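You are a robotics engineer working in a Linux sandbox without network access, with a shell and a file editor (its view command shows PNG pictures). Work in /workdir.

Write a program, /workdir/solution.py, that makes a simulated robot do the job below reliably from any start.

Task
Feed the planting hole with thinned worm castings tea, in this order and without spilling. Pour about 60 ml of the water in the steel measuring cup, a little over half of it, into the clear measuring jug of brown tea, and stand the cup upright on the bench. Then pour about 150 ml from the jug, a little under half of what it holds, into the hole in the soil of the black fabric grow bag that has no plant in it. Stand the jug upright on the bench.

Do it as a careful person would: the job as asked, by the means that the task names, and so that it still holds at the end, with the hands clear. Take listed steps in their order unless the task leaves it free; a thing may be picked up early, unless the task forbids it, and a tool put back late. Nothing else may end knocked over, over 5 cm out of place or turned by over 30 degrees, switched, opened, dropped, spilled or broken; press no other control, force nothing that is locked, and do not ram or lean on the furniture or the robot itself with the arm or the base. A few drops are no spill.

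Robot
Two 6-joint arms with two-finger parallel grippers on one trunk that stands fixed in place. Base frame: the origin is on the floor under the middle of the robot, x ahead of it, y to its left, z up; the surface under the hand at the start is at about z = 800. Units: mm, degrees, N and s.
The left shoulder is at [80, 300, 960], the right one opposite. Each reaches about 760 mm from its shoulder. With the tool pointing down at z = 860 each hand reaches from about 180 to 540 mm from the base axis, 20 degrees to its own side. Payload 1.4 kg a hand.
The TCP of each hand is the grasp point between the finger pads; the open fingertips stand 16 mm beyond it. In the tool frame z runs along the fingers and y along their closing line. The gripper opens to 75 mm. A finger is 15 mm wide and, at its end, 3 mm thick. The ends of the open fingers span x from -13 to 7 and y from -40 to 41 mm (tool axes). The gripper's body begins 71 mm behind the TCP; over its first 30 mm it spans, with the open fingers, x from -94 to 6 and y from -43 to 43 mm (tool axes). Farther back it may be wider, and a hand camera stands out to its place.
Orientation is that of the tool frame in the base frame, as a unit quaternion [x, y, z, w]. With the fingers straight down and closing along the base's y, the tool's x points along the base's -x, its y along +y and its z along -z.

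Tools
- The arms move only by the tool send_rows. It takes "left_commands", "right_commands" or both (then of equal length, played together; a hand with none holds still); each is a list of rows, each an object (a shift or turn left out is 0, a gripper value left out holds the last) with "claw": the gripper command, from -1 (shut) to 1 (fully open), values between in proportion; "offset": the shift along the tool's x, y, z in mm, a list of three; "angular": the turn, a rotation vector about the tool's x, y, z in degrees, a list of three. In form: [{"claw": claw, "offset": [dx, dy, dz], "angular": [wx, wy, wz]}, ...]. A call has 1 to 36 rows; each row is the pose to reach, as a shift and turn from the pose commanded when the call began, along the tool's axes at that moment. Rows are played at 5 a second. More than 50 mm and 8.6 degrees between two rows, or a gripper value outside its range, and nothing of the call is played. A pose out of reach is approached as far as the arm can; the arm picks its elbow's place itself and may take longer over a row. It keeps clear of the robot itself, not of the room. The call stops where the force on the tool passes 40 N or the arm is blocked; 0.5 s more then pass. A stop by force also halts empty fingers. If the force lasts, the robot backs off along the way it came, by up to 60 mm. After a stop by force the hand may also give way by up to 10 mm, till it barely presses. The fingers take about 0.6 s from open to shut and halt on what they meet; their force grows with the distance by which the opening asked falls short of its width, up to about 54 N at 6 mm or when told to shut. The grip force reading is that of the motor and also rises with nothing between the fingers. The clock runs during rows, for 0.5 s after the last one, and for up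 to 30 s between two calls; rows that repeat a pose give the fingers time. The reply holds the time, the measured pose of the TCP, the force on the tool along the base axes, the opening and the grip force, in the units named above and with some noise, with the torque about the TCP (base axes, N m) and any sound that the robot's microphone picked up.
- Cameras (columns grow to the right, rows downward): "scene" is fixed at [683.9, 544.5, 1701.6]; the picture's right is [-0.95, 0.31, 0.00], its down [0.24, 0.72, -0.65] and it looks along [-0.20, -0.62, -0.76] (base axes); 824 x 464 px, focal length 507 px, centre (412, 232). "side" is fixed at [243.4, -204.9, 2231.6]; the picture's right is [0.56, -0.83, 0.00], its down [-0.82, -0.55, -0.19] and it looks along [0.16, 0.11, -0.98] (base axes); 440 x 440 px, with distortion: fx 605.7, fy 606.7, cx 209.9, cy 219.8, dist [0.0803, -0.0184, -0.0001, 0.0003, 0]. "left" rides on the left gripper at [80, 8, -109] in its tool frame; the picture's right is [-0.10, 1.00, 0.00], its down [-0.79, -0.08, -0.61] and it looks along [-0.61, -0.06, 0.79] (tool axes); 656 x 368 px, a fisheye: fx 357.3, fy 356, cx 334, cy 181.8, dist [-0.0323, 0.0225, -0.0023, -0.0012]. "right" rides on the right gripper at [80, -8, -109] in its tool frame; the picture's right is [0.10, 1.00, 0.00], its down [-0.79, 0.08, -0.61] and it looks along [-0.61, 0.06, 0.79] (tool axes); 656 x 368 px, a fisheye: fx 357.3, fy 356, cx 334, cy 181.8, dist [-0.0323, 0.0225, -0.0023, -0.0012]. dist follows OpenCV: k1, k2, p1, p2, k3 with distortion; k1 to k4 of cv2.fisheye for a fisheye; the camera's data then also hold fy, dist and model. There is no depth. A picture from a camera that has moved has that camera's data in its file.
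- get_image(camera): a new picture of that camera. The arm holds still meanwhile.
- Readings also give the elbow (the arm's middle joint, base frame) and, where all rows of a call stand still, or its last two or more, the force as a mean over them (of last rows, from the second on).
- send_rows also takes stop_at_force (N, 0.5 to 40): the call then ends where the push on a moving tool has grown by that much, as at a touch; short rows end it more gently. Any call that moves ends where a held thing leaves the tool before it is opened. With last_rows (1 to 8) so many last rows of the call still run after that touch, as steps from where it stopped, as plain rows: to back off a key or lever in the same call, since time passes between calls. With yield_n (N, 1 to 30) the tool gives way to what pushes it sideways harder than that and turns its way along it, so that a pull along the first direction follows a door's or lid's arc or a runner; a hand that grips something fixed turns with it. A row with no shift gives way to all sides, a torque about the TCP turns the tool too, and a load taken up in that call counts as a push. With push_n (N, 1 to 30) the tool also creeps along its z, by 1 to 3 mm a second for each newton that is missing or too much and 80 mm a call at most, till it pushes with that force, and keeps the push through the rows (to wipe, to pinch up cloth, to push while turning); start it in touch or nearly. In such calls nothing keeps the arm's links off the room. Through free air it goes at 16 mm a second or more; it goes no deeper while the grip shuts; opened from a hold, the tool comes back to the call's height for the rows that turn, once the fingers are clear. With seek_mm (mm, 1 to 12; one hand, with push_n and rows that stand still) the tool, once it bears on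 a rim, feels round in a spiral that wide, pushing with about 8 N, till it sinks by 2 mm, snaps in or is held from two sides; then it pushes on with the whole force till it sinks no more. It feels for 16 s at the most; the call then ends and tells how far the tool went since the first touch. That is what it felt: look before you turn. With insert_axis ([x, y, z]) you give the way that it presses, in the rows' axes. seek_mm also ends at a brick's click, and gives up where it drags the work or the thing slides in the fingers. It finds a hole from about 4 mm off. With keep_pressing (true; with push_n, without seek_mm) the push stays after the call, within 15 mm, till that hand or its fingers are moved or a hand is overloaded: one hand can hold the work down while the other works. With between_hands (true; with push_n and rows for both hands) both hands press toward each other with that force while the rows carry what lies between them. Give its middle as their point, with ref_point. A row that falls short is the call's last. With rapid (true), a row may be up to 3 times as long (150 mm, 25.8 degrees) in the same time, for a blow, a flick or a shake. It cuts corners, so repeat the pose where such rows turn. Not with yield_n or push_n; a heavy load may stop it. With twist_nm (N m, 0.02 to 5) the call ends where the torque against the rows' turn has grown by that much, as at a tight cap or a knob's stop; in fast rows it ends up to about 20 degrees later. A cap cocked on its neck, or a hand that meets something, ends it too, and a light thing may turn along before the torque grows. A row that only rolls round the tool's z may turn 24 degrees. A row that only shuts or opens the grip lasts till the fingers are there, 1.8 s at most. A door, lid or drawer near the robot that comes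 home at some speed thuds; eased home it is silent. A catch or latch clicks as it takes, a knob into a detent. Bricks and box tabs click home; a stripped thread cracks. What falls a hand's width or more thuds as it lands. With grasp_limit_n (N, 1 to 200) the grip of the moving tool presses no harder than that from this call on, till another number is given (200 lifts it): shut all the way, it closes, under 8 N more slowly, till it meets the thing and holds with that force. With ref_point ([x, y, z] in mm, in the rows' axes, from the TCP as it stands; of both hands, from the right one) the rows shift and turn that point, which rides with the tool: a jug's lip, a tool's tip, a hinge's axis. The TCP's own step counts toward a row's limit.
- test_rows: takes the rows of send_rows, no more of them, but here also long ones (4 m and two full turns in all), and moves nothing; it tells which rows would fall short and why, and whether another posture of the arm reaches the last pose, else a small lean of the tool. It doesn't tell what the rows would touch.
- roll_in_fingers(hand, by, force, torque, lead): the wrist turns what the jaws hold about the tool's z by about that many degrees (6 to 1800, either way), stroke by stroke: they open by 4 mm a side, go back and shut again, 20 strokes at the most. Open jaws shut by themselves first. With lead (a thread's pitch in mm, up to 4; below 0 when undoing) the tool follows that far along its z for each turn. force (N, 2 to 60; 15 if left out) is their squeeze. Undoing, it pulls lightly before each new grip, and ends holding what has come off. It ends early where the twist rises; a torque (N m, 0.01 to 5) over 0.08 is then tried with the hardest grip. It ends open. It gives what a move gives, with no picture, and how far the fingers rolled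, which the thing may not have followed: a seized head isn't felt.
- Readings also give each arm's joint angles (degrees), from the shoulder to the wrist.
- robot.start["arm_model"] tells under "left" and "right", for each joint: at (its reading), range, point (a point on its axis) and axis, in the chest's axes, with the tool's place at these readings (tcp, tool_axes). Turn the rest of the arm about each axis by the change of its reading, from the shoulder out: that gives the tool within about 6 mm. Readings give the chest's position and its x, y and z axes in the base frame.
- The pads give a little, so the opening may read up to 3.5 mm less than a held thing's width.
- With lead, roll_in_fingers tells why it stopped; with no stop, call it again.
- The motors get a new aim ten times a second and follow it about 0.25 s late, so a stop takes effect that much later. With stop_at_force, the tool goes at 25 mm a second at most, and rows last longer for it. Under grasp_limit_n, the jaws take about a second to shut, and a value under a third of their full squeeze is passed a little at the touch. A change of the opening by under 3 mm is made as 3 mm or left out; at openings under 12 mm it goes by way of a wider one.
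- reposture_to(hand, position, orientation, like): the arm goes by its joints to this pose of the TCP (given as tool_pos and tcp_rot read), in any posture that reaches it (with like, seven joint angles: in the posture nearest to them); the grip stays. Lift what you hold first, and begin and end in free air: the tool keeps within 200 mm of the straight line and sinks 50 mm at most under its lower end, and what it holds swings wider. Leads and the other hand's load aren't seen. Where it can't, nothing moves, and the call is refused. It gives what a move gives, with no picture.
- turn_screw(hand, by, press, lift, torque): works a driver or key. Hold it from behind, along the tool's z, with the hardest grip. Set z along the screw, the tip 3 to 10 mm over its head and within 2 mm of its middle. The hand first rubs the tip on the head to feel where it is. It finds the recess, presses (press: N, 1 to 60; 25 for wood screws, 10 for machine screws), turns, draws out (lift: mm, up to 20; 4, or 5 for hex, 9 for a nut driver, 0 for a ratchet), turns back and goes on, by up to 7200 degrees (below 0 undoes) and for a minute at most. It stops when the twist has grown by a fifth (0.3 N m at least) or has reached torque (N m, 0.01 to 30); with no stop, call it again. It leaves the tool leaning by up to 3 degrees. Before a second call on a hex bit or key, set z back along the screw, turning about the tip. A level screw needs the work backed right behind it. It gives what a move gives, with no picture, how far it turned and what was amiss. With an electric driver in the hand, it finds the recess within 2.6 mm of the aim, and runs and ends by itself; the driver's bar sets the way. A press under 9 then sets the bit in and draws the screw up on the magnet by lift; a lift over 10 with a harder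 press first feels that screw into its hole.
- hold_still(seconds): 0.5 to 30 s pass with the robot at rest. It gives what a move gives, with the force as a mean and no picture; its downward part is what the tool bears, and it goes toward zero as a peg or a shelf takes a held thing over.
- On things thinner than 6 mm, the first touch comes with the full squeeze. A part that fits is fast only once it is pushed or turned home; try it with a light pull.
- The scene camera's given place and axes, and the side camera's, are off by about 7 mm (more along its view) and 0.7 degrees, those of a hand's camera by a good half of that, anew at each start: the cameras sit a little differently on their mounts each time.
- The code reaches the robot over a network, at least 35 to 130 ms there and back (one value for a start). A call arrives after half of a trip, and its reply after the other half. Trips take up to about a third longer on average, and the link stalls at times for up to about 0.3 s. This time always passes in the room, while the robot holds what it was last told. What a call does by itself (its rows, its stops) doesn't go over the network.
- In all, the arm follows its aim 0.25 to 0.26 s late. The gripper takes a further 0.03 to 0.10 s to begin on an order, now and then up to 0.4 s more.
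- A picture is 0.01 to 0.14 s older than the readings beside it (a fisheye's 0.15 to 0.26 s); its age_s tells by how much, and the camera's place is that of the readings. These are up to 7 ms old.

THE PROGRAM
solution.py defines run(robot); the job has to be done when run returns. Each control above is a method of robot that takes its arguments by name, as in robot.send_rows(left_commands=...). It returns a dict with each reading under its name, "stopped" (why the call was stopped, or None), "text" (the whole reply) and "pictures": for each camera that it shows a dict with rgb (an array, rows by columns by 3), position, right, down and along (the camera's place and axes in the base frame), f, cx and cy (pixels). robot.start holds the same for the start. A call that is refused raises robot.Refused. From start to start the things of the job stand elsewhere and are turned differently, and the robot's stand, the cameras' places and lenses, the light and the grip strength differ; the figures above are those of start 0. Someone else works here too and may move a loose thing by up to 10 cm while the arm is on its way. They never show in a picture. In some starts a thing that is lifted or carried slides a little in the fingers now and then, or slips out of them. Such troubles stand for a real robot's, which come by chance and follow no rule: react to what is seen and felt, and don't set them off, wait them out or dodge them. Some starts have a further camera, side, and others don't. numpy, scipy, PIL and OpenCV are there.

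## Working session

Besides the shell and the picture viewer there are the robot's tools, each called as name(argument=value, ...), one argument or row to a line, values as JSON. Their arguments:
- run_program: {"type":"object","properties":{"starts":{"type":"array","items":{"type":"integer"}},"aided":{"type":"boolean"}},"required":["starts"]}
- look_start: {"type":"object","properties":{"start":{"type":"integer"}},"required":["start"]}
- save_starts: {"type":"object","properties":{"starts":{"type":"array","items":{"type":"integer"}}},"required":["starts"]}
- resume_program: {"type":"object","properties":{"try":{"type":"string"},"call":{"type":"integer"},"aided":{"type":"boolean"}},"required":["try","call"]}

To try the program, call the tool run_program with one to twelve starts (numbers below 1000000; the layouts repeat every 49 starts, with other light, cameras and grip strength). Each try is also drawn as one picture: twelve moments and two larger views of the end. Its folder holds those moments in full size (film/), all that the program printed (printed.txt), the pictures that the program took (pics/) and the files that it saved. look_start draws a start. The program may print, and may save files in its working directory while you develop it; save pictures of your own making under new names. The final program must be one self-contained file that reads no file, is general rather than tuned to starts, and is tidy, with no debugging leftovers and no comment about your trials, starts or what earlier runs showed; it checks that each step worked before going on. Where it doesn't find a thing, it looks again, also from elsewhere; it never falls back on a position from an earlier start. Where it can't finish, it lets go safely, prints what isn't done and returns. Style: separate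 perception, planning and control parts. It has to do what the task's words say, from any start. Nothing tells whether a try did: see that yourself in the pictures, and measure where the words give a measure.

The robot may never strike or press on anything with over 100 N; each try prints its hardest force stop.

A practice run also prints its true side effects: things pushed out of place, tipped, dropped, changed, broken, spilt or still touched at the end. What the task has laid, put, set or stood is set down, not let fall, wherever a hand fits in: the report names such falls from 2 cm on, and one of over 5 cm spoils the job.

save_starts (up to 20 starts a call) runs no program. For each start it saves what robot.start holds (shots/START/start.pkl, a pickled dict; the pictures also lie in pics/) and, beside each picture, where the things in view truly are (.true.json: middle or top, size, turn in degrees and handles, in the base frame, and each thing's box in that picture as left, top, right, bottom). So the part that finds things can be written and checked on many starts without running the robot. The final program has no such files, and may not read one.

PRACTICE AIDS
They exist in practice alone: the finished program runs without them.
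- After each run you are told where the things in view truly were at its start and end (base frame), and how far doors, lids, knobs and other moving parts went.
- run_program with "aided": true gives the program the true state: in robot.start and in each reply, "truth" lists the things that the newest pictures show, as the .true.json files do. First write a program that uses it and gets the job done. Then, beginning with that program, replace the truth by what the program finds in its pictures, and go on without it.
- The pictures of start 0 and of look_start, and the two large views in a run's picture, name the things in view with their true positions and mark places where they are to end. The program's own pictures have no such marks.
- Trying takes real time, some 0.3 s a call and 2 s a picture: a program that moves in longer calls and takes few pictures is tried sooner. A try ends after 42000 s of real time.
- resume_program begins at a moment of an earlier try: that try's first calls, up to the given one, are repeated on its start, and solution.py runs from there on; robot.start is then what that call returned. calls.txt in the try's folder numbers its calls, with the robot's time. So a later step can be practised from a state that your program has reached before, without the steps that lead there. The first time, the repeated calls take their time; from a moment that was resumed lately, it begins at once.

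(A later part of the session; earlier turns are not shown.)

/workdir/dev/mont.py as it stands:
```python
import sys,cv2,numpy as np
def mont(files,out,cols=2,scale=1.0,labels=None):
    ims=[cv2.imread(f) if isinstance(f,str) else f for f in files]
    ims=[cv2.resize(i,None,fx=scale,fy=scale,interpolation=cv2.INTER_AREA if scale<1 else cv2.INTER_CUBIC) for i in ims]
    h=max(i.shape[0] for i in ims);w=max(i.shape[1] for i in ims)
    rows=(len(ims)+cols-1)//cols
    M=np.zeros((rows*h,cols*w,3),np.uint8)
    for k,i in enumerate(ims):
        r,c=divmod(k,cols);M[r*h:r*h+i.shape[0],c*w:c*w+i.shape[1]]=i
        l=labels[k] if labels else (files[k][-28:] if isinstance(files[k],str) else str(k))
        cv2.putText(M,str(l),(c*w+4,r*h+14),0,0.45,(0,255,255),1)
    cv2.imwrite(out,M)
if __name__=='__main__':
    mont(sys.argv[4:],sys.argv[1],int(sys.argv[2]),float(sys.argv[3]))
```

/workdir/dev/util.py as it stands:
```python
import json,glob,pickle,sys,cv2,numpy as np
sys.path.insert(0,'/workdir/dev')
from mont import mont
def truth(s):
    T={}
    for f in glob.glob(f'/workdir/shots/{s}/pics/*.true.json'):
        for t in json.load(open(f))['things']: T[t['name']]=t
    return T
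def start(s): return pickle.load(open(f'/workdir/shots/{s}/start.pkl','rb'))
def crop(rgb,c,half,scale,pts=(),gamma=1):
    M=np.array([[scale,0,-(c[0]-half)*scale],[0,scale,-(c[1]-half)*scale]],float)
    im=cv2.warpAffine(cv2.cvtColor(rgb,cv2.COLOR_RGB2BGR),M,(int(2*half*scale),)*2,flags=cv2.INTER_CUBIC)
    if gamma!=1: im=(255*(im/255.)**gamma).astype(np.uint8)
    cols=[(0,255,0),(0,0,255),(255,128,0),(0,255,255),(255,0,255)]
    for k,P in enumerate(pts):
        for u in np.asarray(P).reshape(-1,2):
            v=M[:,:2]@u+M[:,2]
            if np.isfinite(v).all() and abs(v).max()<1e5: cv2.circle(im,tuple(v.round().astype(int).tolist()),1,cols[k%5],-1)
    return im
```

```bash
cd /workdir; cat src/e_planning.py src/f_control.py
```

```text
# ======================================================================================
# Planning
# ======================================================================================

WANTED_GAP, LEAST_GAP = 50.0, 22.0
GRIP_OPENING = 42.0
HOVER = 50.0  # how far over its place a pinch or a set-down begins
LIFT = shift(0, 0, HOVER)
FURNITURE = np.array([(0, 0, SOLID, 1e5, BENCH),  # the bench, the beam under the arms, the pole on it
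                      (-9850, 0, SOLID, 10000, 848), (-60, 0, SOLID, 40, 3000)])


@dataclass
class Held:
    """A vessel in a hand; `grip` is the tool's pose in the vessel's frame."""
    shape: Vessel
    grip: np.ndarray

    def pose(self, tool):
        return tool @ inverse(self.grip)


class Room:
    """What an arm must keep clear of: upright rings (x, y, inner, outer, top) and balls."""

    def __init__(self, rings=FURNITURE, centres=np.zeros((0, 3)), radii=np.zeros(0)):
        self.rings, self.centres, self.radii = rings, centres, radii

    def with_rings(self, rings):
        return Room(np.vstack([self.rings, rings]), self.centres, self.radii)

    def with_thing(self, shape, pose):
        return self.with_rings([(*place(pose, [(x, 0, 0)])[0, :2], inner, outer, BENCH + top)
                                for x, inner, outer, top in shape.rings])

    def with_balls(self, centres, radii):
        radii = np.broadcast_to(radii, centres.shape[:-1]).ravel()
        return Room(self.rings, np.vstack([self.centres, centres.reshape(-1, 3)]), np.r_[self.radii, radii])

    def gaps(self, centres, radii=0.0):
        """Each ball's distance from the nearest obstacle, below zero inside one."""
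        x, y, inner, outer, top = self.rings.T
        out = np.hypot(centres[..., :1] - x, centres[..., 1:2] - y)
        aside, above = np.maximum(inner - out, out - outer), centres[..., 2:] - top
        inside = np.minimum(np.maximum(aside, above), 0)
        gaps = (np.hypot(np.maximum(aside, 0), np.maximum(above, 0)) + inside).min(-1)
        if len(self.radii):
            squares = (centres ** 2).sum(-1)[..., None] + (self.centres ** 2).sum(-1) - 2 * centres @ self.centres.T
            gaps = np.minimum(gaps, (np.sqrt(np.abs(squares)) - self.radii).min(-1))
        return gaps - radii

    def sight(self, eyes, targets):
        """How far the lines from each eye to the targets stay from any obstacle, short of their ends."""
        parts = np.linspace(0.1, 0.85, 12)[:, None, None]
        lines = eyes[:, None, None] + parts * (targets - eyes[:, None, None])
        return self.gaps(lines).min((1, 2))


def body(arm, q, held=None, opening=None):
    """The balls that cover an arm and what it holds."""
    if held is None:
        return arm.balls(q, opening)
    centres, radii = arm.balls(q, 0.0)
    skin = place(held.pose(arm.tool(q)), held.shape.skin)
    return np.concatenate([centres, skin], -2), np.r_[radii, np.zeros(len(held.shape.skin))]


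def ease(arm, tools, room, opening=None):
    """How much room (mm) the arm has at these tool poses, from the obstacles and its joints' limits."""
    q, leeway = arm.solve(tools)
    score = np.array(2.5 * leeway)
    reached = score > 0
    for part in np.array_split(np.flatnonzero(reached), 1 + reached.sum() // 1000):
        gaps = room.gaps(*arm.balls(q.reshape(-1, 6)[part], opening)).min(-1)
        score.flat[part] = np.minimum(score.flat[part], gaps)
    return score


def relax(arm, path, room, held, tilt_limit):
    """Push a path away from obstacles and limits while keeping it short; its ends stay."""
    def strain(q):
        parts = [np.maximum(WANTED_GAP - room.gaps(*body(arm, q, held)), 0), 8 * np.maximum(8 - arm.leeway(q), 0)]
        if held is not None:
            upright = held.pose(arm.tool(q))
            parts += [40 * upright[..., :2, 2], 15 * np.maximum(tilt_of(upright) - tilt_limit, 0)[..., None]]
        return np.concatenate(parts, -1)

    count = len(path)
    first, second = np.diff(np.eye(count), axis=0), np.diff(np.eye(count), 2, axis=0)
    tension = np.kron(8 * first.T @ first + 20 * second.T @ second, np.diag([1, 1, 1, 0.4, 0.4, 0.2]))
    probes = np.vstack([np.zeros(6), 0.05 * np.eye(6)])[:, None]

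    def cost(way):
        return (strain(way[1:-1]) ** 2).sum() + way.ravel() @ tension @ way.ravel()

    damping, present = 3.0, cost(path)
    for _ in range(40):
        strains = strain(path[1:-1] + probes)
        slopes = (strains[1:] - strains[0]) / 0.05
        stiffness = tension[6:-6, 6:-6] + damping * np.eye(6 * count - 12)
        for k, block in enumerate(np.einsum("ikr,jkr->kij", slopes, slopes)):
            stiffness[6 * k:6 * k + 6, 6 * k:6 * k + 6] += block
        pull = (tension @ path.ravel())[6:-6] + np.einsum("ikr,kr->ki", slopes, strains[0]).ravel()
        trial = path.copy()
        trial[1:-1] -= np.linalg.solve(stiffness, pull).reshape(-1, 6)
        gain = present - cost(trial)
        if gain > 0:
            path, present, damping = trial, present - gain, damping / 2
            if gain < 0.003 * present:
                break
        else:
            damping = 6 * damping + 1
    return path


def plan_path(arm, start, goal, room, held=None):
    """Joint angles on a free way from start to goal, or None."""
    ends = np.array([start, goal])
    least = np.minimum(LEAST_GAP, room.gaps(*body(arm, ends, held)).min(0) - 4)
    tilt_limit = 180 if held is None else max(tilt_of(held.pose(arm.tool(ends))).max(), held.shape.carry_tilt - 4)
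    middle = ends.mean(0)
    detours = [middle, middle + [0, -20, -10, 10, 0, 0], np.r_[middle[0], -15, 65, 60, 0, middle[5]],
               middle + [25, -15, 0, 0, 0, 0], middle + [-25, -15, 0, 0, 0, 0], np.r_[middle[0], -45, 110, 60, 0, 0]]
    for via in detours:
        path = relax(arm, resample([start, via, goal], [0, 0.5, 1], np.linspace(0, 1, 24)), room, held, tilt_limit)
        fine = resample(path, np.arange(24), np.linspace(0, 23, 139))
        clear = (room.gaps(*body(arm, fine, held)) >= least).all()
        level = held is None or tilt_of(held.pose(arm.tool(fine))).max() < tilt_limit + 4
        if clear and level and arm.leeway(fine).min() > min(2, arm.leeway(ends).min() - 1):
            return path
    return None


def straight_path(arm, tools):
    q, leeway = arm.solve(np.array(tools))
    if leeway.min() < -1:
        raise Trouble(f"the {arm.side} arm cannot reach along a straight move")
    return q


def rim_pinches(shape, azimuths):
    """Grips with one finger inside the wall and one outside, the hand leaning along the rim."""
    azimuth, flip, lean = grid(np.outer((-1, 1), azimuths).ravel(), (0, 180), (5, 20, 33, 45, 55))
    radius = shape.rim - 1 - shape.pinch_depth * np.tan(np.radians(shape.taper))
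    grips = (turn("z", azimuth) @ shift(radius, 0, shape.height - shape.pinch_depth) @ turn("y", shape.taper)
             @ turn("z", 90 + flip) @ turn("x", 180) @ turn("y", -lean))
    vessel = Room(FURNITURE[:1]).with_thing(shape, shift(0, 0, BENCH))
    return grips[vessel.gaps(place(shift(0, 0, BENCH) @ grips, HAND_BALLS[:, :3]), HAND_BALLS[:, 3]).min(-1) > 15]


CUP_GRIPS = rim_pinches(CUP, (50, 70, 90, 110, 130, 150, 170))
JUG_GRIPS = rim_pinches(JUG, (45, 60, 75, 90, 110, 130))  # clear of the handle and the spout
AMPLE = 50.0  # more ease than this gains nothing


def pinch_ease(arm, tools, room):
    """Ease of coming down to these tool poses; the fingers may come nearer to the bench than to other things."""
    room = Room(room.rings - np.outer(room.rings[:, 4] == BENCH, (0, 0, 0, 0, 25)), room.centres, room.radii)
    return np.minimum(ease(arm, tools, room, GRIP_OPENING), ease(arm, LIFT @ tools, room, GRIP_OPENING)).clip(max=AMPLE)


@dataclass
class Pour:
    """A way of tipping a vessel about a point of its lip, which stays over a spot; or a stack of such ways."""
    lip: np.ndarray  # in the vessel's frame
    spot: np.ndarray  # x, y and the height that the vessel stays above
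    heading: np.ndarray  # the way that the liquid runs

    def pose(self, tilt):
        depth = self.lip[..., 2] * np.cos(np.radians(tilt))
        return (shift(self.spot[..., 0], self.spot[..., 1], self.spot[..., 2] + depth) @ turn("z", self.heading)
                @ turn("y", tilt) @ turn("z", -bearing(self.lip)) @ shift(*np.moveaxis(-self.lip, -1, 0)))

    def __getitem__(self, k):
        return Pour(self.lip[k], self.spot[k], self.heading[k])


def pour_ease(arm, pours, grips, shape, tilts, room):
    """Ease of each pour with its grip, at the worst of these tilts."""
    poses = np.array([pours.pose(tilt) for tilt in tilts])
    score = np.minimum(2.5 * arm.solve(poses @ grips)[1].min(0), AMPLE)
    for pose in poses:
        live = score > 0
        score[live] = np.minimum.reduce([score[live], ease(arm, pose[live] @ grips[live], room, 0.0),
                                         room.gaps(place(pose[live], shape.skin)).min(-1) + 20])
    return score


CUP_TILTS, JUG_TILTS = (12, 30, 50, 72), (40, 55, 68, 80)


def cup_pours(arm, grips, jug, room):
    """Ways of pouring from the cup into the jug: each one's grip (by number), the pours and their worth."""
    number, aside, heading = grid(np.arange(len(grips)), (90, 130, 180, 230, 270), np.arange(0, 360, 20))
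    azimuth = bearing(grips[number, :3, 3]) + aside
    keep = np.abs(wrap(azimuth)) >= 60  # not over the handle
    number, azimuth, heading = number[keep], azimuth[keep], heading[keep]
    pours = Pour(polar(CUP.rim, azimuth, CUP.height), jug[:3, 3] + polar(0, heading, JUG.height + 28), heading)
    return number, pours, pour_ease(arm, pours, grips[number], CUP, CUP_TILTS, room)


def jug_pours(arm, grips, bag, room):
    """Ways of pouring from the jug into the hole, as for the cup. Low, central and with little twist is best."""
    number, heading, nearer, height = grid(np.arange(len(grips)), np.arange(0, 360, 15), (0, 30), (205, 235, 265))
    spot = bag[:3, 3] + polar(nearer, bearing(arm.base - bag[:3, 3]), height) - polar(15, heading, 0)
    pours = Pour(np.tile(SPOUT, (len(number), 1)), spot, heading)
    twist = np.abs(bearing(grips[number, :3, 3])) - 45
    worth = pour_ease(arm, pours, grips[number], JUG, JUG_TILTS, room)
    return number, pours, worth - nearer / 5 - (height - 205) / 12 - twist / 4


def best_per_grip(number, worth, count):
    best = np.full(count, -np.inf)
    np.maximum.at(best, number, worth)
    return best


def stands(shape, room, bare, front):
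    """Poses in which a vessel can stand: on bare bench, no nearer than `front`, and clear of all else."""
    x, y, yaw = grid(np.arange(front, 650, 30), np.arange(-480, 120, 30), np.arange(0, 360, 20))
    poses = shift(x, y, BENCH) @ turn("z", yaw)
    poses = poses[bare(place(poses[::18], np.vstack([circle(r, 0, 10) for r in (20, 45, shape.rim + 25)]))).mean(-1)
                  .repeat(18) > 0.95]
    upper = Room(room.rings[1:], room.centres, room.radii)
    clear = np.concatenate([upper.gaps(place(part, shape.skin)).min(-1) for part in np.array_split(poses, 8)])
    return poses[clear > 40]


def handover(giver, taker, jug, spots, grips, worth, room):
    """Where the giver should stand the jug so that the taker can pour with one of its grips: score, pose, grip."""
    spots = spots[length(spots[:, :2, 3] - taker.base[:2]) < 680]
    taking = np.minimum(pinch_ease(taker, spots[:, None] @ grips, room), worth).max(1)
    burden = length(spots[:, :3, 3] - jug[:3, 3]) / 40 + angle_between(spots, jug) / 20
    hopeful = np.argsort(burden - taking)[:400]
    lifting = pinch_ease(giver, jug @ JUG_GRIPS, room)
    holds, lifting = JUG_GRIPS[lifting > 0], lifting[lifting > 0]
    giving = np.minimum(pinch_ease(giver, spots[hopeful, None] @ holds, room), lifting)
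    score = np.minimum(giving, taking[hopeful, None]) - burden[hopeful, None] + giving / 10
    if not score.size:
        return -np.inf, None, None
    spot, hold = np.unravel_index(score.argmax(), score.shape)
    return score.max(), spots[hopeful[spot]], holds[hold]


def viewpoints(arm, camera, targets, room, distance, elevation, count=12000):
    """Joint angles from which a hand's camera has a free view of the targets (points), and their ease."""
    rng = np.random.default_rng(0)
    far, up = rng.uniform(*distance, count), rng.uniform(*elevation, count)
    aimed = (shift(*targets.mean(0)) @ turn("z", rng.uniform(0, 360, count)) @ turn("y", 90 + up) @ shift(0, 0, -far)
             @ turn("z", rng.uniform(-10, 190, count))
             @ turn("x", rng.uniform(-22, 5, count)) @ turn("y", rng.uniform(-15, 15, count)))
    aimed = aimed[camera.shows(place(inverse(aimed), targets)).all(-1)]
    tools = aimed @ inverse(camera.seat())
    score = ease(arm, tools, room, FULL_OPENING)
    keep = np.flatnonzero(score > 30)[:600]
    keep = keep[room.sight(aimed[keep, :3, 3], targets[::3]) > 8]
    return arm.solve(tools[keep])[0], score[keep].clip(max=70)


# ======================================================================================
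# Control
# ======================================================================================

STIFFNESS = np.radians([80, 80, 80, 10, 10, 10])  # N m per degree
PLAY = np.array([0.2, 0.5, 0.3, 0.22, 0.3, 0.33])  # friction leaves each joint this far behind its command
MOST_ROWS = 36


class Hand:
    """Drives one arm along paths of joint angles, making up for its friction and its sag under a load."""

    def __init__(self, robot, arm):
        self.robot, self.arm, self.side = robot, arm, arm.side
        self.held = None
        self.weight = 0.0  # the load that the commands allow for
        self.slack = np.zeros(6)  # which way each joint last went, -1 to 1
        self.trim = np.zeros(6)
        self.read(robot.start)
        self.sent, self.aim = self.reading, self.q

    def read(self, reply):
        self.reading = pose_of(Rotation.from_quat(reply[f"{self.side}_tcp_rot"]).as_matrix(),
                               reply[f"{self.side}_tool_pos"])
        self.q = self.arm.solve(self.reading, bias=0)[0]
        self.arm.opening = reply[f"{self.side}_opening"]

    @property
    def tool(self):
        return self.arm.tool(self.q)

    def _send(self, commands, claws=None, **options):
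        rows = []
        for k, command in enumerate(commands):
            step = inverse(self.sent) @ command
            rows.append({"offset": step[:3, 3].tolist(),
                         "angular": Rotation.from_matrix(step[:3, :3]).as_rotvec(degrees=True).tolist()})
            if claws is not None:
                rows[-1]["claw"] = float(claws[k])
        reply = self.robot.send_rows(**{f"{self.side}_commands": rows}, **options)
        self.sent = commands[-1]
        self.read(reply)
        if reply["stopped"]:
            self.sent, self.aim = self.reading, self.q
            raise Trouble(f"the {self.side} arm was stopped ({reply['stopped']})")

    def _play(self, aims, weights, trims):
        slacks = []
        for step in np.diff(np.vstack([self.aim, aims]), axis=0):
            self.slack = np.clip(self.slack + step / (1.5 * PLAY), -1, 1)
            slacks.append(self.slack)
        commands = aims + PLAY * slacks + trims
        if self.held is not None:
            centre = place(inverse(self.held.grip), [(0, 0, 0.3 * self.held.shape.height)])[0]
            commands += self.arm.torques(aims, weights, centre) / STIFFNESS
        self.aim, self.weight, self.trim = aims[-1], weights[-1], trims[-1]
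        self._send(self.arm.tool(commands, bias=0))

    def follow(self, path, pace=1.0, weight=None, seconds=0.6):
        """Go along a path, easing in and out, while the load allowed for changes to `weight`."""
        path = np.vstack([self.aim, path])
        tools = self.arm.tool(path)
        steps = np.maximum(length(np.diff(tools[:, :3, 3], axis=0)) / 36, angle_between(tools[:-1], tools[1:]) / 5.5)
        progress = np.r_[0, np.cumsum(steps / pace + 1e-6)]
        rows = max(1.5 * progress[-1], 5 * seconds)
        calls = int(np.ceil(rows / MOST_ROWS))
        time = np.linspace(0, 1, int(np.ceil(rows / calls)) + 1)[1:]
        before, after, trim = self.weight, self.weight if weight is None else weight, self.trim
        fading = min(progress[-1] * pace / 5, 1)
        for call in range(calls):
            done = (call + time ** 2 * (3 - 2 * time)) / calls
            self._play(resample(path, progress, done * progress[-1]), before + (after - before) * done,
                       trim * (1 - fading * done[:, None]))

    def settle(self, within=2.5):
        """Trim the command until the joints are where they are meant to be."""
        for _ in range(4):
            wanted = self.arm.tool(self.aim)
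            if length(wanted[:3, 3] - self.tool[:3, 3]) < within and angle_between(wanted, self.tool) < within / 3:
                return
            trims = self.trim + np.linspace(0.25, 1, 4)[:, None] * np.clip(self.aim - self.q, -2, 2)
            self._play(np.tile(self.aim, (4, 1)), np.full(4, self.weight), trims)

    def relax(self):
        """Command the joints to where they are, so that the arm stops pushing."""
        commands = np.linspace(self.arm.solve(self.sent, bias=0)[0], self.q, 6)[1:]
        self.aim, self.weight, self.slack, self.trim = self.q, 0.0, np.zeros(6), np.zeros(6)
        self._send(self.arm.tool(commands, bias=0))

    def wait(self, seconds):
        self.read(self.robot.hold_still(seconds=seconds))

    def grip(self, opening, rows=5, **options):
        claws = np.linspace(self.arm.opening, opening, rows + 1)[1:] * 2 / FULL_OPENING - 1
        self._send([self.sent] * rows, np.clip(claws, -1, 1), **options)
```

```bash
cd /workdir; cat src/g_job.py; cat dev/hooks.py dev/build.sh dev/load.py
```

```text
# ======================================================================================
# The job
# ======================================================================================

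WATER_WANTED, TEA_WANTED = 60.0, 150.0
CUP_FILL = 110.0  # about; it only sets the allowance for the cup's weight
PARKED = np.array([10.0, -35, 90, 70, 0, 0])
SEARCH_SPOTS = [(430, -170), (560, -200), (400, -350), (400, 0), (580, -380), (580, 0), (500, 220)]
CLOSE_VIEW, LEVEL_VIEW = ((270, 430), (50, 80)), ((330, 520), (24, 40))  # distances and elevations
CARRY, CREEP = 0.6, 0.25  # paces


class Job:
    def __init__(self, robot):
        self.robot = robot
        self.left, self.right = Hand(robot, Arm("left")), Hand(robot, Arm("right"))
        self.hands = {"left": self.left, "right": self.right}
        self.cameras = {name: Camera(name, data, self.hands[name].arm, self.hands[name].reading)
                        if name in self.hands else Camera(name, data)
                        for name, data in robot.start["pictures"].items()}
        self.fixed = [name for name in self.cameras if name not in self.hands]
        self.scene = Scene()
        self.views = {"left": [], "right": []}
        self.front = None

    # ---- Moving

    def other(self, hand):
        return self.left if hand is self.right else self.right

    def pose(self, shape):
        return self.scene.things[shape].pose()

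    def room(self, hand=None, without=()):
        """The obstacles for a hand; with no hand, those apart from the arms."""
        room, things = Room(), self.scene.things
        lifted = [h.held.shape for h in self.hands.values() if h.held]
        for shape in (BAG, CUP, JUG):
            if shape not in things:  # it might be anywhere
                room = room.with_rings([(0, 0, SOLID, 1e5, BENCH + shape.height + 1)])
            elif shape not in lifted and shape not in without:
                room = room.with_thing(shape, things[shape].pose())
        if things:  # what stands behind the things is not known
            back = max(thing.position[0] for thing in things.values())
            room = room.with_rings([(1e4 + back + 150, 0, SOLID, 1e4, BENCH + 160),
                                    (1e4 + back + 260, 0, SOLID, 1e4, 3000)])
        if hand is not None:
            other = self.other(hand)
            room = room.with_balls(*body(other.arm, other.q, other.held))
        return room

    def try_move(self, hand, goal):
        path = plan_path(hand.arm, hand.aim, goal, self.room(hand), hand.held)
        if path is not None:
            hand.follow(path, CARRY if hand.held else 1.0)
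        return path is not None

    def move(self, hand, goal):
        if not self.try_move(hand, goal):
            self.park(self.other(hand))
            if not self.try_move(hand, goal):
                raise Trouble(f"no free way for the {hand.side} arm")

    def slide(self, hand, tool, pace=CREEP, **options):
        hand.follow(straight_path(hand.arm, blend(hand.arm.tool(hand.aim), tool)), pace, **options)

    def rise(self, hand, height):
        """Go straight up, as far as the arm can without coming nearer to anything."""
        q, leeway = hand.arm.solve(shift(0, 0, np.arange(0, height + 1, 10)) @ hand.arm.tool(hand.aim))
        gaps = self.room(hand).gaps(*hand.arm.balls(q)).min(-1)
        hand.follow(q[np.logical_and.accumulate((leeway > min(3, leeway[0] - 1))
                                                & (gaps > min(LEAST_GAP, gaps[0] - 3)))], 0.5)

    def park(self, hand):
        if hand.held is None:
            self.try_move(hand, PARKED * [-hand.arm.sign, 1, 1, 1, 1, 1])

    # ---- Looking

    def snap(self, name, reply=None):
        data = (reply or self.robot.get_image(camera=name))["pictures"][name]
        balls = [hand.arm.balls(hand.q) for hand in self.hands.values()]
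        q = self.hands[name].q if name in self.hands else None
        picture = Picture(self.cameras[name], data["rgb"], q, *(np.concatenate(part) for part in zip(*balls)))
        self.scene.pictures.append(picture)
        return picture

    def landmarks(self, shape):
        """Points of a thing that a look at it should take in."""
        if shape is CUP:
            return place(self.pose(CUP), np.vstack([circle(45, CUP.height, 6), [(105, 0, CUP.height)]]))
        return place(self.pose(JUG), np.vstack([circle(55, 5, 4), circle(55, 60, 4), [(0, 0, JUG.height)]]))

    def aim_camera(self, hand, targets, view, room, fresh=True):
        """Bring a hand's camera to a free view of the targets, if `fresh` one unlike its earlier views."""
        if hand.arm.opening < FULL_OPENING - 5:
            hand.grip(FULL_OPENING)
        q, score = viewpoints(hand.arm, self.cameras[hand.side], targets, room, *view)
        score = score - length(q - hand.q) / 6 - np.abs(q[:, 5]) / 8
        if fresh and self.views[hand.side]:
            score += length(q[:, None] - self.views[hand.side][-3:]).min(1).clip(max=60)
        for best in np.argsort(-score)[:3]:
            if self.try_move(hand, q[best]):
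                self.views[hand.side].append(q[best])
                hand.wait(0.6)
                return True
        return False

    def look(self, hand, shapes, targets=None):
        """Look at standing vessels from a new place; gives those that showed."""
        if targets is None:
            targets = np.vstack([self.landmarks(shape) for shape in shapes])
        room = self.room(hand)
        for (near, far), elevation in (CLOSE_VIEW, ((400, 600), (35, 70))):
            if self.aim_camera(hand, targets, ((near, far), elevation), Room(room.rings, room.centres, room.radii)):
                picture = self.snap(hand.side)
                return [shape for shape in shapes if self.scene.look_for(picture, shape)]
        return []

    def search(self, shape):
        """Look over the bench, spot by spot, until a thing shows."""
        for x, y in SEARCH_SPOTS:
            hand = self.right if y < 100 else self.left
            others = [s for s in (JUG,) if s is not shape and s in self.scene.things and not self.other(hand).held]
            if hand.held is None and shape in self.look(hand, others + [shape], circle(70, BENCH + 40, 6) + (x, y, 0)):
                return
        raise Trouble(f"the {shape.name} was not found")

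    def locate(self, hand, shape):
        """Look at a vessel until its position and yaw are sure."""
        for _ in range(6):
            if not self.look(hand, [shape]) and not self.look(hand, [shape]):
                self.search(shape)
            if len(self.scene.sightings_of(shape)) >= 2 and self.scene.orient(shape) > 0.3:
                return
        raise Trouble(f"the {shape.name}'s handle was not made out")

    def survey(self):
        """Find the three things, and learn from looks at them how each arm is off."""
        for name in self.fixed:
            picture = self.snap(name, self.robot.start)
            for shape in (BAG, JUG):
                self.scene.look_for(picture, shape)
        for hand in (self.right, self.left):
            self.rise(hand, 110)
            self.park(hand)
        for name in self.fixed:
            picture = self.snap(name)
            for shape in (BAG, JUG):
                self.scene.look_for(picture, shape)
        for shape in (BAG, JUG, CUP):
            if shape not in self.scene.things:
                self.search(shape)
        self.scene.orient(CUP)
        for hand in (self.right, self.left):
            for _ in range(3):
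                self.look(hand, [JUG, CUP])
                self.scene.orient(CUP)
            self.park(hand)
        for shape in (CUP, JUG):
            if len(self.scene.sightings_of(shape)) < 3 or self.scene.orient(shape) < 0.4:
                self.locate(self.right, shape)
        self.front = min(self.pose(BAG)[0, 3] - BAG.rim + 40, self.pose(CUP)[0, 3] + 40)

    # ---- Taking and setting down

    def still_there(self, hand, shape, pose):
        """Whether a vessel shows where it was, to the hand's own camera or another."""
        watchers = [hand.side, self.other(hand).side]
        for name in watchers if shape is CUP else watchers[::-1] + self.fixed:
            if self.scene.look_for(self.snap(name), shape):
                return length(self.pose(shape)[:3, 3] - pose[:3, 3]) < 12
        return False

    def watch(self, hand, shape, poses, grip, view):
        """Have the other hand's camera watch a vessel, out of the way of a hand that goes through these poses."""
        watcher = self.other(hand)
        q = hand.arm.solve(np.array(poses) @ grip)[0]
        room = self.room(watcher, [shape]).with_balls(*hand.arm.balls(q, GRIP_OPENING))
        targets = self.landmarks(shape)[:-1]
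        return self.aim_camera(watcher, np.vstack([targets, targets + (0, 0, HOVER)]), view, room, fresh=False)

    def take(self, hand, shape, choose_grip, volume):
        """Pinch a vessel by its rim and lift it just clear of the bench."""
        for _ in range(5):
            pose, grip = self.pose(shape), choose_grip()
            self.park(hand)
            self.watch(hand, shape, [pose, LIFT @ pose], grip, LEVEL_VIEW if shape is JUG else CLOSE_VIEW)
            hand.grip(GRIP_OPENING)
            self.move(hand, hand.arm.solve(LIFT @ pose @ grip)[0])
            hand.settle()
            if self.still_there(hand, shape, pose):
                pose = self.pose(shape)
                self.slide(hand, LIFT @ pose @ grip)
                self.slide(hand, pose @ grip)
                hand.settle(1.5)
                hand.grip(0, rows=12)
                hand.held = Held(shape, grip)
                self.slide(hand, LIFT @ pose @ grip, weight=shape.weight + WATER_WEIGHT * volume, seconds=4)
                return pose
            self.park(self.other(hand))
            self.locate(hand, shape)
        raise Trouble(f"the {shape.name} could not be taken")

    def set_down(self, hand, pose):
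        """Stand the held vessel at a pose, let go, and draw the hand up."""
        held = hand.held
        self.move(hand, hand.arm.solve(LIFT @ pose @ held.grip)[0])
        hand.settle()
        self.slide(hand, shift(0, 0, 12) @ pose @ held.grip)
        hand.settle(1.5)
        self.slide(hand, shift(0, 0, -8) @ pose @ held.grip, weight=0.0, seconds=4)
        self.scene.put(held.shape, held.pose(hand.tool))
        hand.relax()
        hand.held = None
        hand.grip(GRIP_OPENING, rows=10)
        self.slide(hand, LIFT @ hand.tool, 0.4)

    def free_stands(self, shape, room):
        return stands(shape, room, self.scene.bare, self.front + shape.rim - CUP.rim)

    # ---- Pouring

    def tip(self, hand, pour, start, end, rate, weight=None):
        """Tip the held vessel about its lip, at `rate` degrees a second."""
        tools = pour.pose(np.linspace(start, end, 12)) @ hand.held.grip
        hand.follow(straight_path(hand.arm, tools), weight=weight, seconds=abs(end - start) / rate)

    def reach_pour(self, hand, pours, worth, tilt):
        """The best of the pours to whose start there is a free way, and that way."""
        starts = hand.arm.solve(pours.pose(tilt) @ hand.held.grip)[0]
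        for best in np.argsort(length(starts - hand.q) / 20 - worth)[:8]:
            if worth[best] > 0 and plan_path(hand.arm, hand.aim, starts[best], self.room(), hand.held) is not None:
                return pours[best]
        raise Trouble(f"no way to pour from the {hand.held.shape.name}")

    def read_level(self, hand, position, volume, freedom):
        """The volume of tea that a hand's camera sees in the jug at about this position, and where it is."""
        sighting = self.scene.gauge(self.snap(hand.side), position, tea_level(volume), freedom)
        if sighting is None:
            return None, position
        return tea_volume(sighting.thing.top.value[0]), sighting.thing.position

    def cup_grip(self):
        arm, room = self.right.arm, self.room()
        taking = pinch_ease(arm, self.pose(CUP) @ CUP_GRIPS, self.room(without=[CUP]))
        grips, taking = CUP_GRIPS[taking > 0], taking[taking > 0]
        if not len(grips):
            raise Trouble("the cup is out of reach")
        number, _, worth = cup_pours(arm, grips, self.pose(JUG), self.room(without=[CUP]))
        roll = np.abs(arm.solve(self.pose(CUP) @ grips)[0][:, 5])
        return grips[np.argmax(np.minimum(taking, best_per_grip(number, worth, len(grips))) - roll / 15)]

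    def thin_tea(self):
        """Pour water from the held cup into the jug while the other hand's camera reads the level."""
        hand, watcher = self.right, self.left
        self.look(watcher, [JUG])
        _, pours, worth = cup_pours(hand.arm, hand.held.grip[None], self.pose(JUG), self.room())
        pour = self.reach_pour(hand, pours, worth, CUP_TILTS[0])
        poses = pour.pose(np.array(CUP_TILTS, float))
        q = hand.arm.solve(poses @ hand.held.grip)[0]
        room = self.room(watcher, [JUG]).with_balls(*body(hand.arm, q, hand.held))
        if not self.aim_camera(watcher, self.landmarks(JUG)[:-1], LEVEL_VIEW, room, fresh=False):
            raise Trouble("no view of the tea's level")
        self.move(hand, q[0])
        hand.settle()
        jug = self.scene.things[JUG]
        before, position = self.read_level(watcher, jug.position, tea_volume(jug.top.value[0]), WELL_SEEN)
        added, tilt, step = 0.0, CUP_TILTS[0], 12
        while added < WATER_WANTED - 3 and tilt < CUP_TILTS[-1]:
            self.tip(hand, pour, tilt, tilt + step, 4, CUP.weight + WATER_WEIGHT * (CUP_FILL - added))
            tilt += step
            hand.wait(1.5)
            added = self.read_level(watcher, position, before + added, WELL_SEEN)[0] - before
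            self.note("cup", tilt, tilt_of(hand.held.pose(hand.tool)), added)
            step = np.clip((WATER_WANTED - added) / 3.5, 1, 5)
        self.tip(hand, pour, tilt, CUP_TILTS[0], 15)
        hand.wait(1)
        added = self.read_level(watcher, position, before + added, WELL_SEEN)[0] - before
        volume = tea_volume(jug.top.value[0]) + added
        self.scene.put(JUG, jug.pose())
        self.scene.things[JUG].top = Unknown([tea_level(volume)], 2)
        return added

    def pouring_grips(self):
        """The left hand's grips on the jug that it can pour with, and their worth."""
        number, _, worth = jug_pours(self.left.arm, JUG_GRIPS, self.pose(BAG), self.room(without=[JUG, CUP]))
        worth = best_per_grip(number, worth, len(JUG_GRIPS))
        good = worth > max(worth.max() - 15, 0)
        if not good.any():
            raise Trouble("the hole is out of reach")
        return JUG_GRIPS[good], worth[good]

    def plan_jug(self, without=()):
        """The pose at which the left hand is to take the jug, its grip, and the right hand's if that must bring it."""
        room, jug = self.room(without=[JUG, *without]), self.pose(JUG)
        grips, worth = self.pouring_grips()
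        pose, carrying_grip = jug, None
        direct = np.minimum(pinch_ease(self.left.arm, jug @ grips, room), worth).max()
        if direct < 30:
            score, *brought = handover(self.right.arm, self.left.arm, jug, self.free_stands(JUG, room), grips, worth, room)
            if score > direct:
                pose, carrying_grip = brought
        taking = np.minimum(pinch_ease(self.left.arm, pose @ grips, room), worth)
        if taking.max() < 0:
            raise Trouble("the jug is out of reach")
        return pose, grips[(taking + worth / 4).argmax()], carrying_grip

    def stand_cup(self, origin):
        """Stand the cup near where it was, out of the way of the work with the jug."""
        hand, jug = self.right, self.pose(JUG)
        self.park(self.left)
        pose, left_grip, right_grip = self.plan_jug()
        way = blend(jug, pose, 5)
        room = self.room(hand).with_balls(place(way, JUG.skin[::2]), 10.0)
        room = room.with_balls(*self.left.arm.balls(self.left.arm.solve(pose @ left_grip)[0], GRIP_OPENING))
        if right_grip is not None:
            room = room.with_balls(*hand.arm.balls(hand.arm.solve(way[::2] @ right_grip)[0], GRIP_OPENING))
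        poses = self.free_stands(CUP, room)
        score = (pinch_ease(hand.arm, poses @ hand.held.grip, self.room(hand))
                 - length(poses[:, :3, 3] - origin[:3, 3]) / 10 - angle_between(poses, origin) / 8)
        self.set_down(hand, poses[score.argmax()] if len(poses) else origin)

    def fetch_jug(self):
        """Get the jug into the left hand, by way of the right one if need be; gives where it was taken from."""
        self.locate(self.right, CUP)
        self.locate(self.right, JUG)
        volume = tea_volume(self.scene.things[JUG].top.value[0])
        if self.plan_jug()[2] is not None:
            plans = []

            def carrying_grip():
                plans.append(self.plan_jug())
                return plans[-1][2]
            self.take(self.right, JUG, carrying_grip, volume)
            self.park(self.left)
            self.set_down(self.right, plans[-1][0])
            self.park(self.right)
            self.locate(self.left, JUG)
        self.park(self.right)
        return self.take(self.left, JUG, lambda: self.plan_jug()[1], volume)

    def feed(self, stand):
        """Pour from the held jug into the hole, reading the level over the bench between pours."""
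        hand, watcher = self.left, self.right
        rest = hand.aim
        volume = tea_volume(self.scene.things[JUG].top.value[0])
        _, pours, worth = jug_pours(hand.arm, hand.held.grip[None], self.pose(BAG), self.room())
        pour = self.reach_pour(hand, pours, worth, JUG_TILTS[0])
        hand.settle()
        hand.wait(2)
        before, position = self.read_level(watcher, hand.held.pose(hand.tool)[:3, 3], volume, LIFTED)
        poured, offset = 0.0, 0.0
        self.note("jug", volume, before, pour, hand.held.grip[:3, 3])
        for aim in (0.6 * TEA_WANTED, TEA_WANTED, TEA_WANTED, TEA_WANTED):
            if poured > TEA_WANTED - 10:
                break
            wanted = pouring_tilt(volume - aim) + offset
            weight = JUG.weight + WATER_WEIGHT * (volume - aim)
            self.move(hand, hand.arm.solve(pour.pose(JUG_TILTS[0]) @ hand.held.grip)[0])
            hand.settle()
            tilt = pouring_tilt(volume - poured) + offset - 6
            self.tip(hand, pour, JUG_TILTS[0], tilt, 8)
            hand.settle()
            self.tip(hand, pour, tilt, wanted - 1.5, 2.5, weight)
            tilt = wanted - 1.5
            for _ in range(4):
                hand.wait(1)
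                short = wanted - tilt_of(hand.held.pose(hand.tool))
                if short < 0.2:
                    break
                self.tip(hand, pour, tilt, tilt + 0.8 * short, 2)
                tilt += 0.8 * short
            hand.wait(3)
            reached = tilt_of(hand.held.pose(hand.tool))
            self.note("pouring", wanted, tilt, reached)
            self.tip(hand, pour, tilt, JUG_TILTS[0], 10)
            self.move(hand, rest)
            hand.settle()
            hand.wait(2)
            now = before - self.read_level(watcher, position, volume - poured, LIFTED)[0]
            offset = reached - pouring_tilt(volume - max(now, poured))
            poured = now
            self.note("poured", poured, offset)
        return poured

    def note(self, *words):
        pass

    def do(self):
        self.survey()
        origin = self.take(self.right, CUP, self.cup_grip, CUP_FILL)
        print(f"added {self.thin_tea():.0f} ml of water to the tea")
        self.stand_cup(origin)
        stand = self.fetch_jug()
        print(f"poured {self.feed(stand):.0f} ml of tea into the hole")
        self.set_down(self.left, stand)
        for hand in self.hands.values():
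            self.park(hand)


def run(robot):
    Job(robot).do()


# ---------------- dev hooks (not part of the final program)
import pickle, time, traceback, functools
np.set_printoptions(precision=1, suppress=True, linewidth=200)
LOG, OUT, STATE = [], [], {"t": 0, "truth": {}}
def say(*w):
    OUT.append(f"{STATE['t']:6.1f} " + " ".join(f"{x:.1f}" if isinstance(x, float) else str(x) for x in w))
class Spy:
    def __init__(s, r): s.r, s.start, s.Refused = r, r.start, r.Refused; s.see(r.start)
    def see(s, rep):
        STATE["t"] = rep.get("time", STATE["t"])
        for t in rep.get("truth") or []: STATE["truth"][t["name"]] = t
        odd = [(k, rep[k]) for k in rep if "reach" in k or "sound" in k or "short" in k or (k == "stopped" and rep[k])]
        if odd: say("!!", odd)
        return rep
    def __getattr__(s, n): return lambda **k: s.see(getattr(s.r, n)(**k))
def tr(shape):
    t = STATE["truth"].get({"cup": "measuring cup", "jug": "measuring jug", "bag": "open grow bag"}[shape.name])
    return t and f"TRUE {t['centre']} yaw {t['yaw']} tilt {t['tilt']} foot {t['foot_top_z'][0]}"
def traced(cls, name, after=None):
    f = getattr(cls, name)
    @functools.wraps(f)
    def g(self, *a, **k):
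        t0 = time.process_time(); r = f(self, *a, **k)
        say(name, *[getattr(x, "side", None) or getattr(x, "name", None) or "" for x in a], after(self, r, *a) if after else "", f"({time.process_time() - t0:.0f}s)")
        return r
    setattr(cls, name, g)
def thing_text(sc, sh):
    t = sc.things.get(sh)
    return t and f"{t.position[:2]} mid {place(t.pose(), [({'cup': 43.5, 'jug': 15.1, 'bag': 0}[sh.name], 0, 0)])[0, :2]} yaw {t.yaw:.0f} top {t.top.value[0]:.1f} n{len(sc.sightings_of(sh))} strain {sc._strain():.0f} {tr(sh) or ''}"
_snap = Job.snap
def snap(self, name, reply=None):
    class Keep:
        def get_image(s, camera):
            s.rep = robot.get_image(camera=camera); return s.rep
    robot = self.robot; k = Keep(); self.robot = k
    try: p = _snap(self, name, reply)
    finally: self.robot = robot
    p.index = len(LOG)
    LOG.append(dict(cam=name, tag=f"{STATE['t']:.0f}s", pic=dict((reply or k.rep)["pictures"][name]), q={s: h.q for s, h in self.hands.items()},
                    opening={s: h.arm.opening for s, h in self.hands.items()}, pose=p.pose(), truth=dict(STATE["truth"])))
    return p
Job.snap = snap
Job.note = lambda self, *w: say(*w, *[tr(h.held.shape) or "" for h in self.hands.values() if h.held])
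_look_for = Scene.look_for
def look_for(self, p, sh):
    old = self.things.get(sh); r = _look_for(self, p, sh)
    say("  pic", p.index, p.camera.name, sh.name, "MISS" if not r else ("NEW " if self.things[sh] is not old else "") + thing_text(self, sh)); return r
Scene.look_for = look_for
traced(Scene, "orient", lambda s, r, sh: f"{s.things[sh].yaw:.0f} margin {r:.2f}")
traced(Scene, "gauge", lambda s, r, p, *a: f"pic {p.index} " + ("MISS" if r is None else f"{tea_volume(r.thing.top.value[0]):.1f} ml {r.thing.stand.value} agree {r.agreement():.2f} vis {r.visible:.2f}"))
traced(Hand, "grip", lambda s, r, *a: f"{s.side} {s.arm.opening} {tr(CUP) or ''} {tr(JUG) or ''}")
traced(Job, "take", lambda s, r, h, sh, *a: f"grip az {bearing(h.held.grip[:3, 3]):.0f} lean {180 - tilt_of(h.held.grip):.0f} q {h.q} err {h.aim - h.q} {tr(sh) or ''}")
traced(Job, "set_down", lambda s, r, h, p: f"{p[:2, 3]} yaw {bearing(p[:3, 0]):.0f}")
traced(Job, "plan_jug", lambda s, r, *a: f"{r[0][:2, 3]} yaw {bearing(r[0][:3, 0]):.0f} carry {r[2] is not None}")
_plan_path = plan_path
def plan_path(arm, a, b, room, held=None):
    r = _plan_path(arm, a, b, room, held)
    if r is None: say("  NO PATH", arm.side, a, b)
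    return r
_run = run
def run(robot):
    try: _run(Spy(robot))
    except BaseException: say(traceback.format_exc()); print(traceback.format_exc()[-600:])
    finally:
        open("trace.txt", "w").write("\n".join(OUT)); pickle.dump(LOG, open("log.pkl", "wb"))
#!/bin/sh
cd /workdir; if [ "$1" = final ]; then cat src/[a-z]_*.py > solution.py; else cat src/[a-z]_*.py dev/hooks.py > solution.py; fi
python3 -c "import ast;ast.parse(open('solution.py').read())"
import glob,sys,pickle,time
for _f in sorted(glob.glob('/workdir/src/[a-z]_*.py')): exec(compile(open(_f).read(),_f,'exec'))
sys.path.insert(0,'/workdir/dev')
from util import truth,start,crop,mont
np.set_printoptions(precision=2,suppress=True,linewidth=200)
def true_pose(t):
    off={'measuring cup':43.5,'measuring jug':15.1}[t['name']]
    return shift(t['centre'][0],t['centre'][1],800)@turn('z',t['yaw'])@shift(-off,0,0)
def read_pose(st,h): return pose_of(Rotation.from_quat(st[h+'_tcp_rot']).as_matrix(),st[h+'_tool_pos'])
```

```bash
cd /workdir; cat dev/show.py dev/data.py; ls runs/011_start20; ls runs/011_start20/film; cat runs/011_start20/calls.txt | head -150 | cut -c1-140 | awk 'NR>60 && NR<125'
```

```text
import sys,pickle,cv2
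sys.path.insert(0,'/workdir/dev')
from mont import mont
L=pickle.load(open(sys.argv[1]+'/log.pkl','rb'))
sel=eval(sys.argv[4]) if len(sys.argv)>4 else range(len(L))
L=[(i,L[i]) for i in sel]
mont([cv2.resize(cv2.cvtColor(e['pic']['rgb'],cv2.COLOR_RGB2BGR),(656,368)) if e['cam']=='scene' else cv2.cvtColor(e['pic']['rgb'],cv2.COLOR_RGB2BGR) for i,e in L],'/tmp/m.png',int(sys.argv[2]),float(sys.argv[3]),[f"{i} {e['tag']}" for i,e in L])
exec(open('/workdir/dev/load.py').read())
def rig(st):
    arms={h:Arm(h) for h in ('left','right')}
    cams={n:Camera(n,d,arms.get(n),read_pose(st,n) if n in arms else np.eye(4)) for n,d in st['pictures'].items()}
    return arms,cams
def mkpic(arms,cams,name,d,st):
    qs={h:arms[h].solve(read_pose(st,h),0)[0] for h in arms}
    B=[arms[h].balls(qs[h],st[h+'_opening']) for h in arms]
    return Picture(cams[name],d['rgb'],qs.get(name),np.vstack([b[0] for b in B]),np.concatenate([b[1] for b in B]))
def dataset(run):
    s=int(run.split('start')[1]);arms,cams=rig(start(s%49));L=pickle.load(open(run+'/log.pkl','rb'))
    return arms,cams,[mkpic(arms,cams,e['cam'],e['pic'],e['st']) for e in L],truth(s%49)
def true_things(T):
    out={}
    for sh,n in ((CUP,'measuring cup'),(JUG,'measuring jug')):
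        if n in T: out[sh]=Thing(sh,true_pose(T[n])[:3,3]);out[sh].yaw=T[n]['yaw']
    out[BAG]=Thing(BAG,[*T['open grow bag']['centre'][:2],800]);return out
def show(p,things=(),gamma=.8):
    im=(np.clip(p.rgb[...,::-1]*.9,0,1)**gamma*255).astype(np.uint8).copy();im[p.free==0,0]=160
    for t in things:
        _,_,px,n,v=t.outline(p,36)
        for a,b in zip(px[v],n[v]): cv2.line(im,tuple(a.round().astype(int).tolist()),tuple((a+4*b).round().astype(int).tolist()),(0,255,0),1)
    return im
calls.txt
film
film.png
log.pkl
pics
printed.txt
solution.py
trace.txt
00_0s.png
01_13s.png
02_33s.png
03_45s.png
04_72s.png
05_88s.png
06_107s.png
07_134s.png
08_163s.png
09_187s.png
10_225s.png
11_250s.png
61 129.1 s send_rows
62 134.3 s send_rows
63 136.3 s send_rows
64 140.9 s send_rows
65 142.5 s send_rows
66 145.1 s send_rows
67 146.9 s send_rows
68 148.9 s send_rows
69 154.8 s send_rows
70 155.9 s hold_still
71 156.0 s get_image
72 158.7 s send_rows
73 159.9 s hold_still
74 160.0 s get_image
75 163.4 s send_rows
76 164.6 s hold_still
77 164.7 s get_image
78 166.8 s send_rows
79 167.9 s hold_still
80 168.0 s get_image
81 174.7 s send_rows
82 179.3 s send_rows
83 180.5 s hold_still
84 183.1 s send_rows
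85 187.1 s send_rows
86 187.2 s get_image
87 188.8 s send_rows
88 191.2 s send_rows
89 199.1 s send_rows
90 203.7 s send_rows
91 208.3 s send_rows
92 210.5 s send_rows
93 211.9 s send_rows
94 213.9 s send_rows
95 215.3 s send_rows
96 219.9 s send_rows
97 221.5 s send_rows
98 224.5 s send_rows
99 226.3 s send_rows
100 230.1 s send_rows
101 234.8 s send_rows
102 236.0 s hold_still
103 236.1 s get_image
104 237.7 s send_rows
105 238.8 s hold_still
106 238.9 s get_image
107 240.5 s send_rows
108 241.7 s hold_still
109 241.8 s get_image
110 243.4 s send_rows
111 244.6 s hold_still
112 244.6 s get_image
113 246.3 s send_rows
114 247.5 s hold_still
115 247.5 s get_image
116 249.2 s send_rows
117 250.4 s hold_still
118 250.4 s get_image
```

View /workdir/runs/011_start20/film.png

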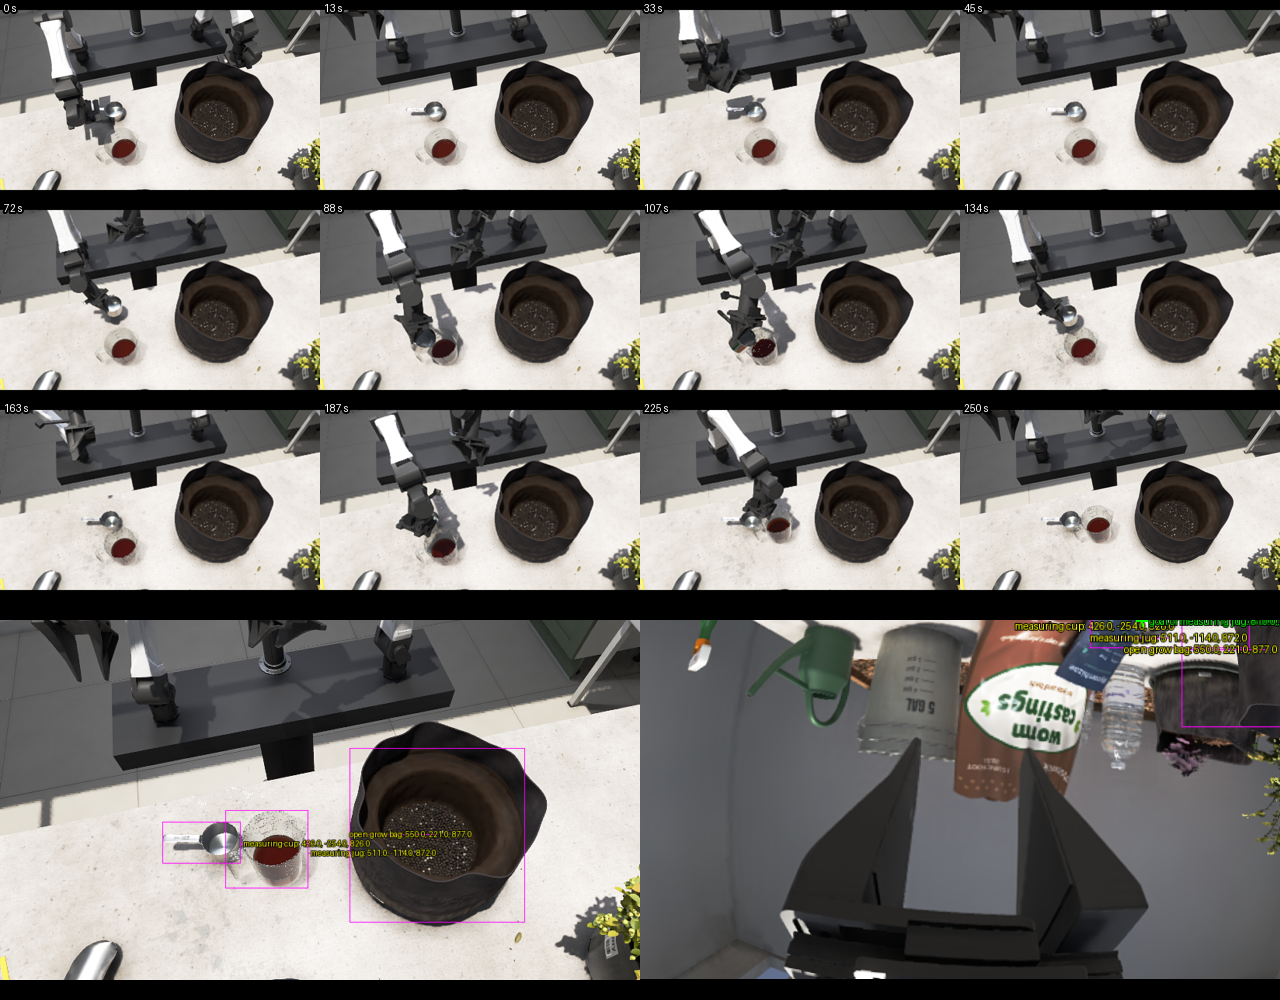

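```bash
cd /workdir; cat > dev/filmcrop.py <<'E'
import sys,cv2,glob
sys.path.insert(0,'/workdir/dev')
from mont import mont
fs=sorted(glob.glob(sys.argv[1]+'/film/*.png'));x0,y0,x1,y1=map(int,sys.argv[2:6]);sel=eval(sys.argv[8]) if len(sys.argv)>8 else range(len(fs))
mont([cv2.resize(cv2.imread(fs[i])[y0:y1,x0:x1],None,fx=float(sys.argv[7]),fy=float(sys.argv[7]),interpolation=cv2.INTER_CUBIC) for i in sel],'/tmp/m.png',int(sys.argv[6]),1,[fs[i].split('/')[-1] for i in sel])
E
python3 dev/filmcrop.py runs/011_start20 170 170 410 420 3 2 "[3,4,5,6,7,8]"
```

```text
(no output)
```

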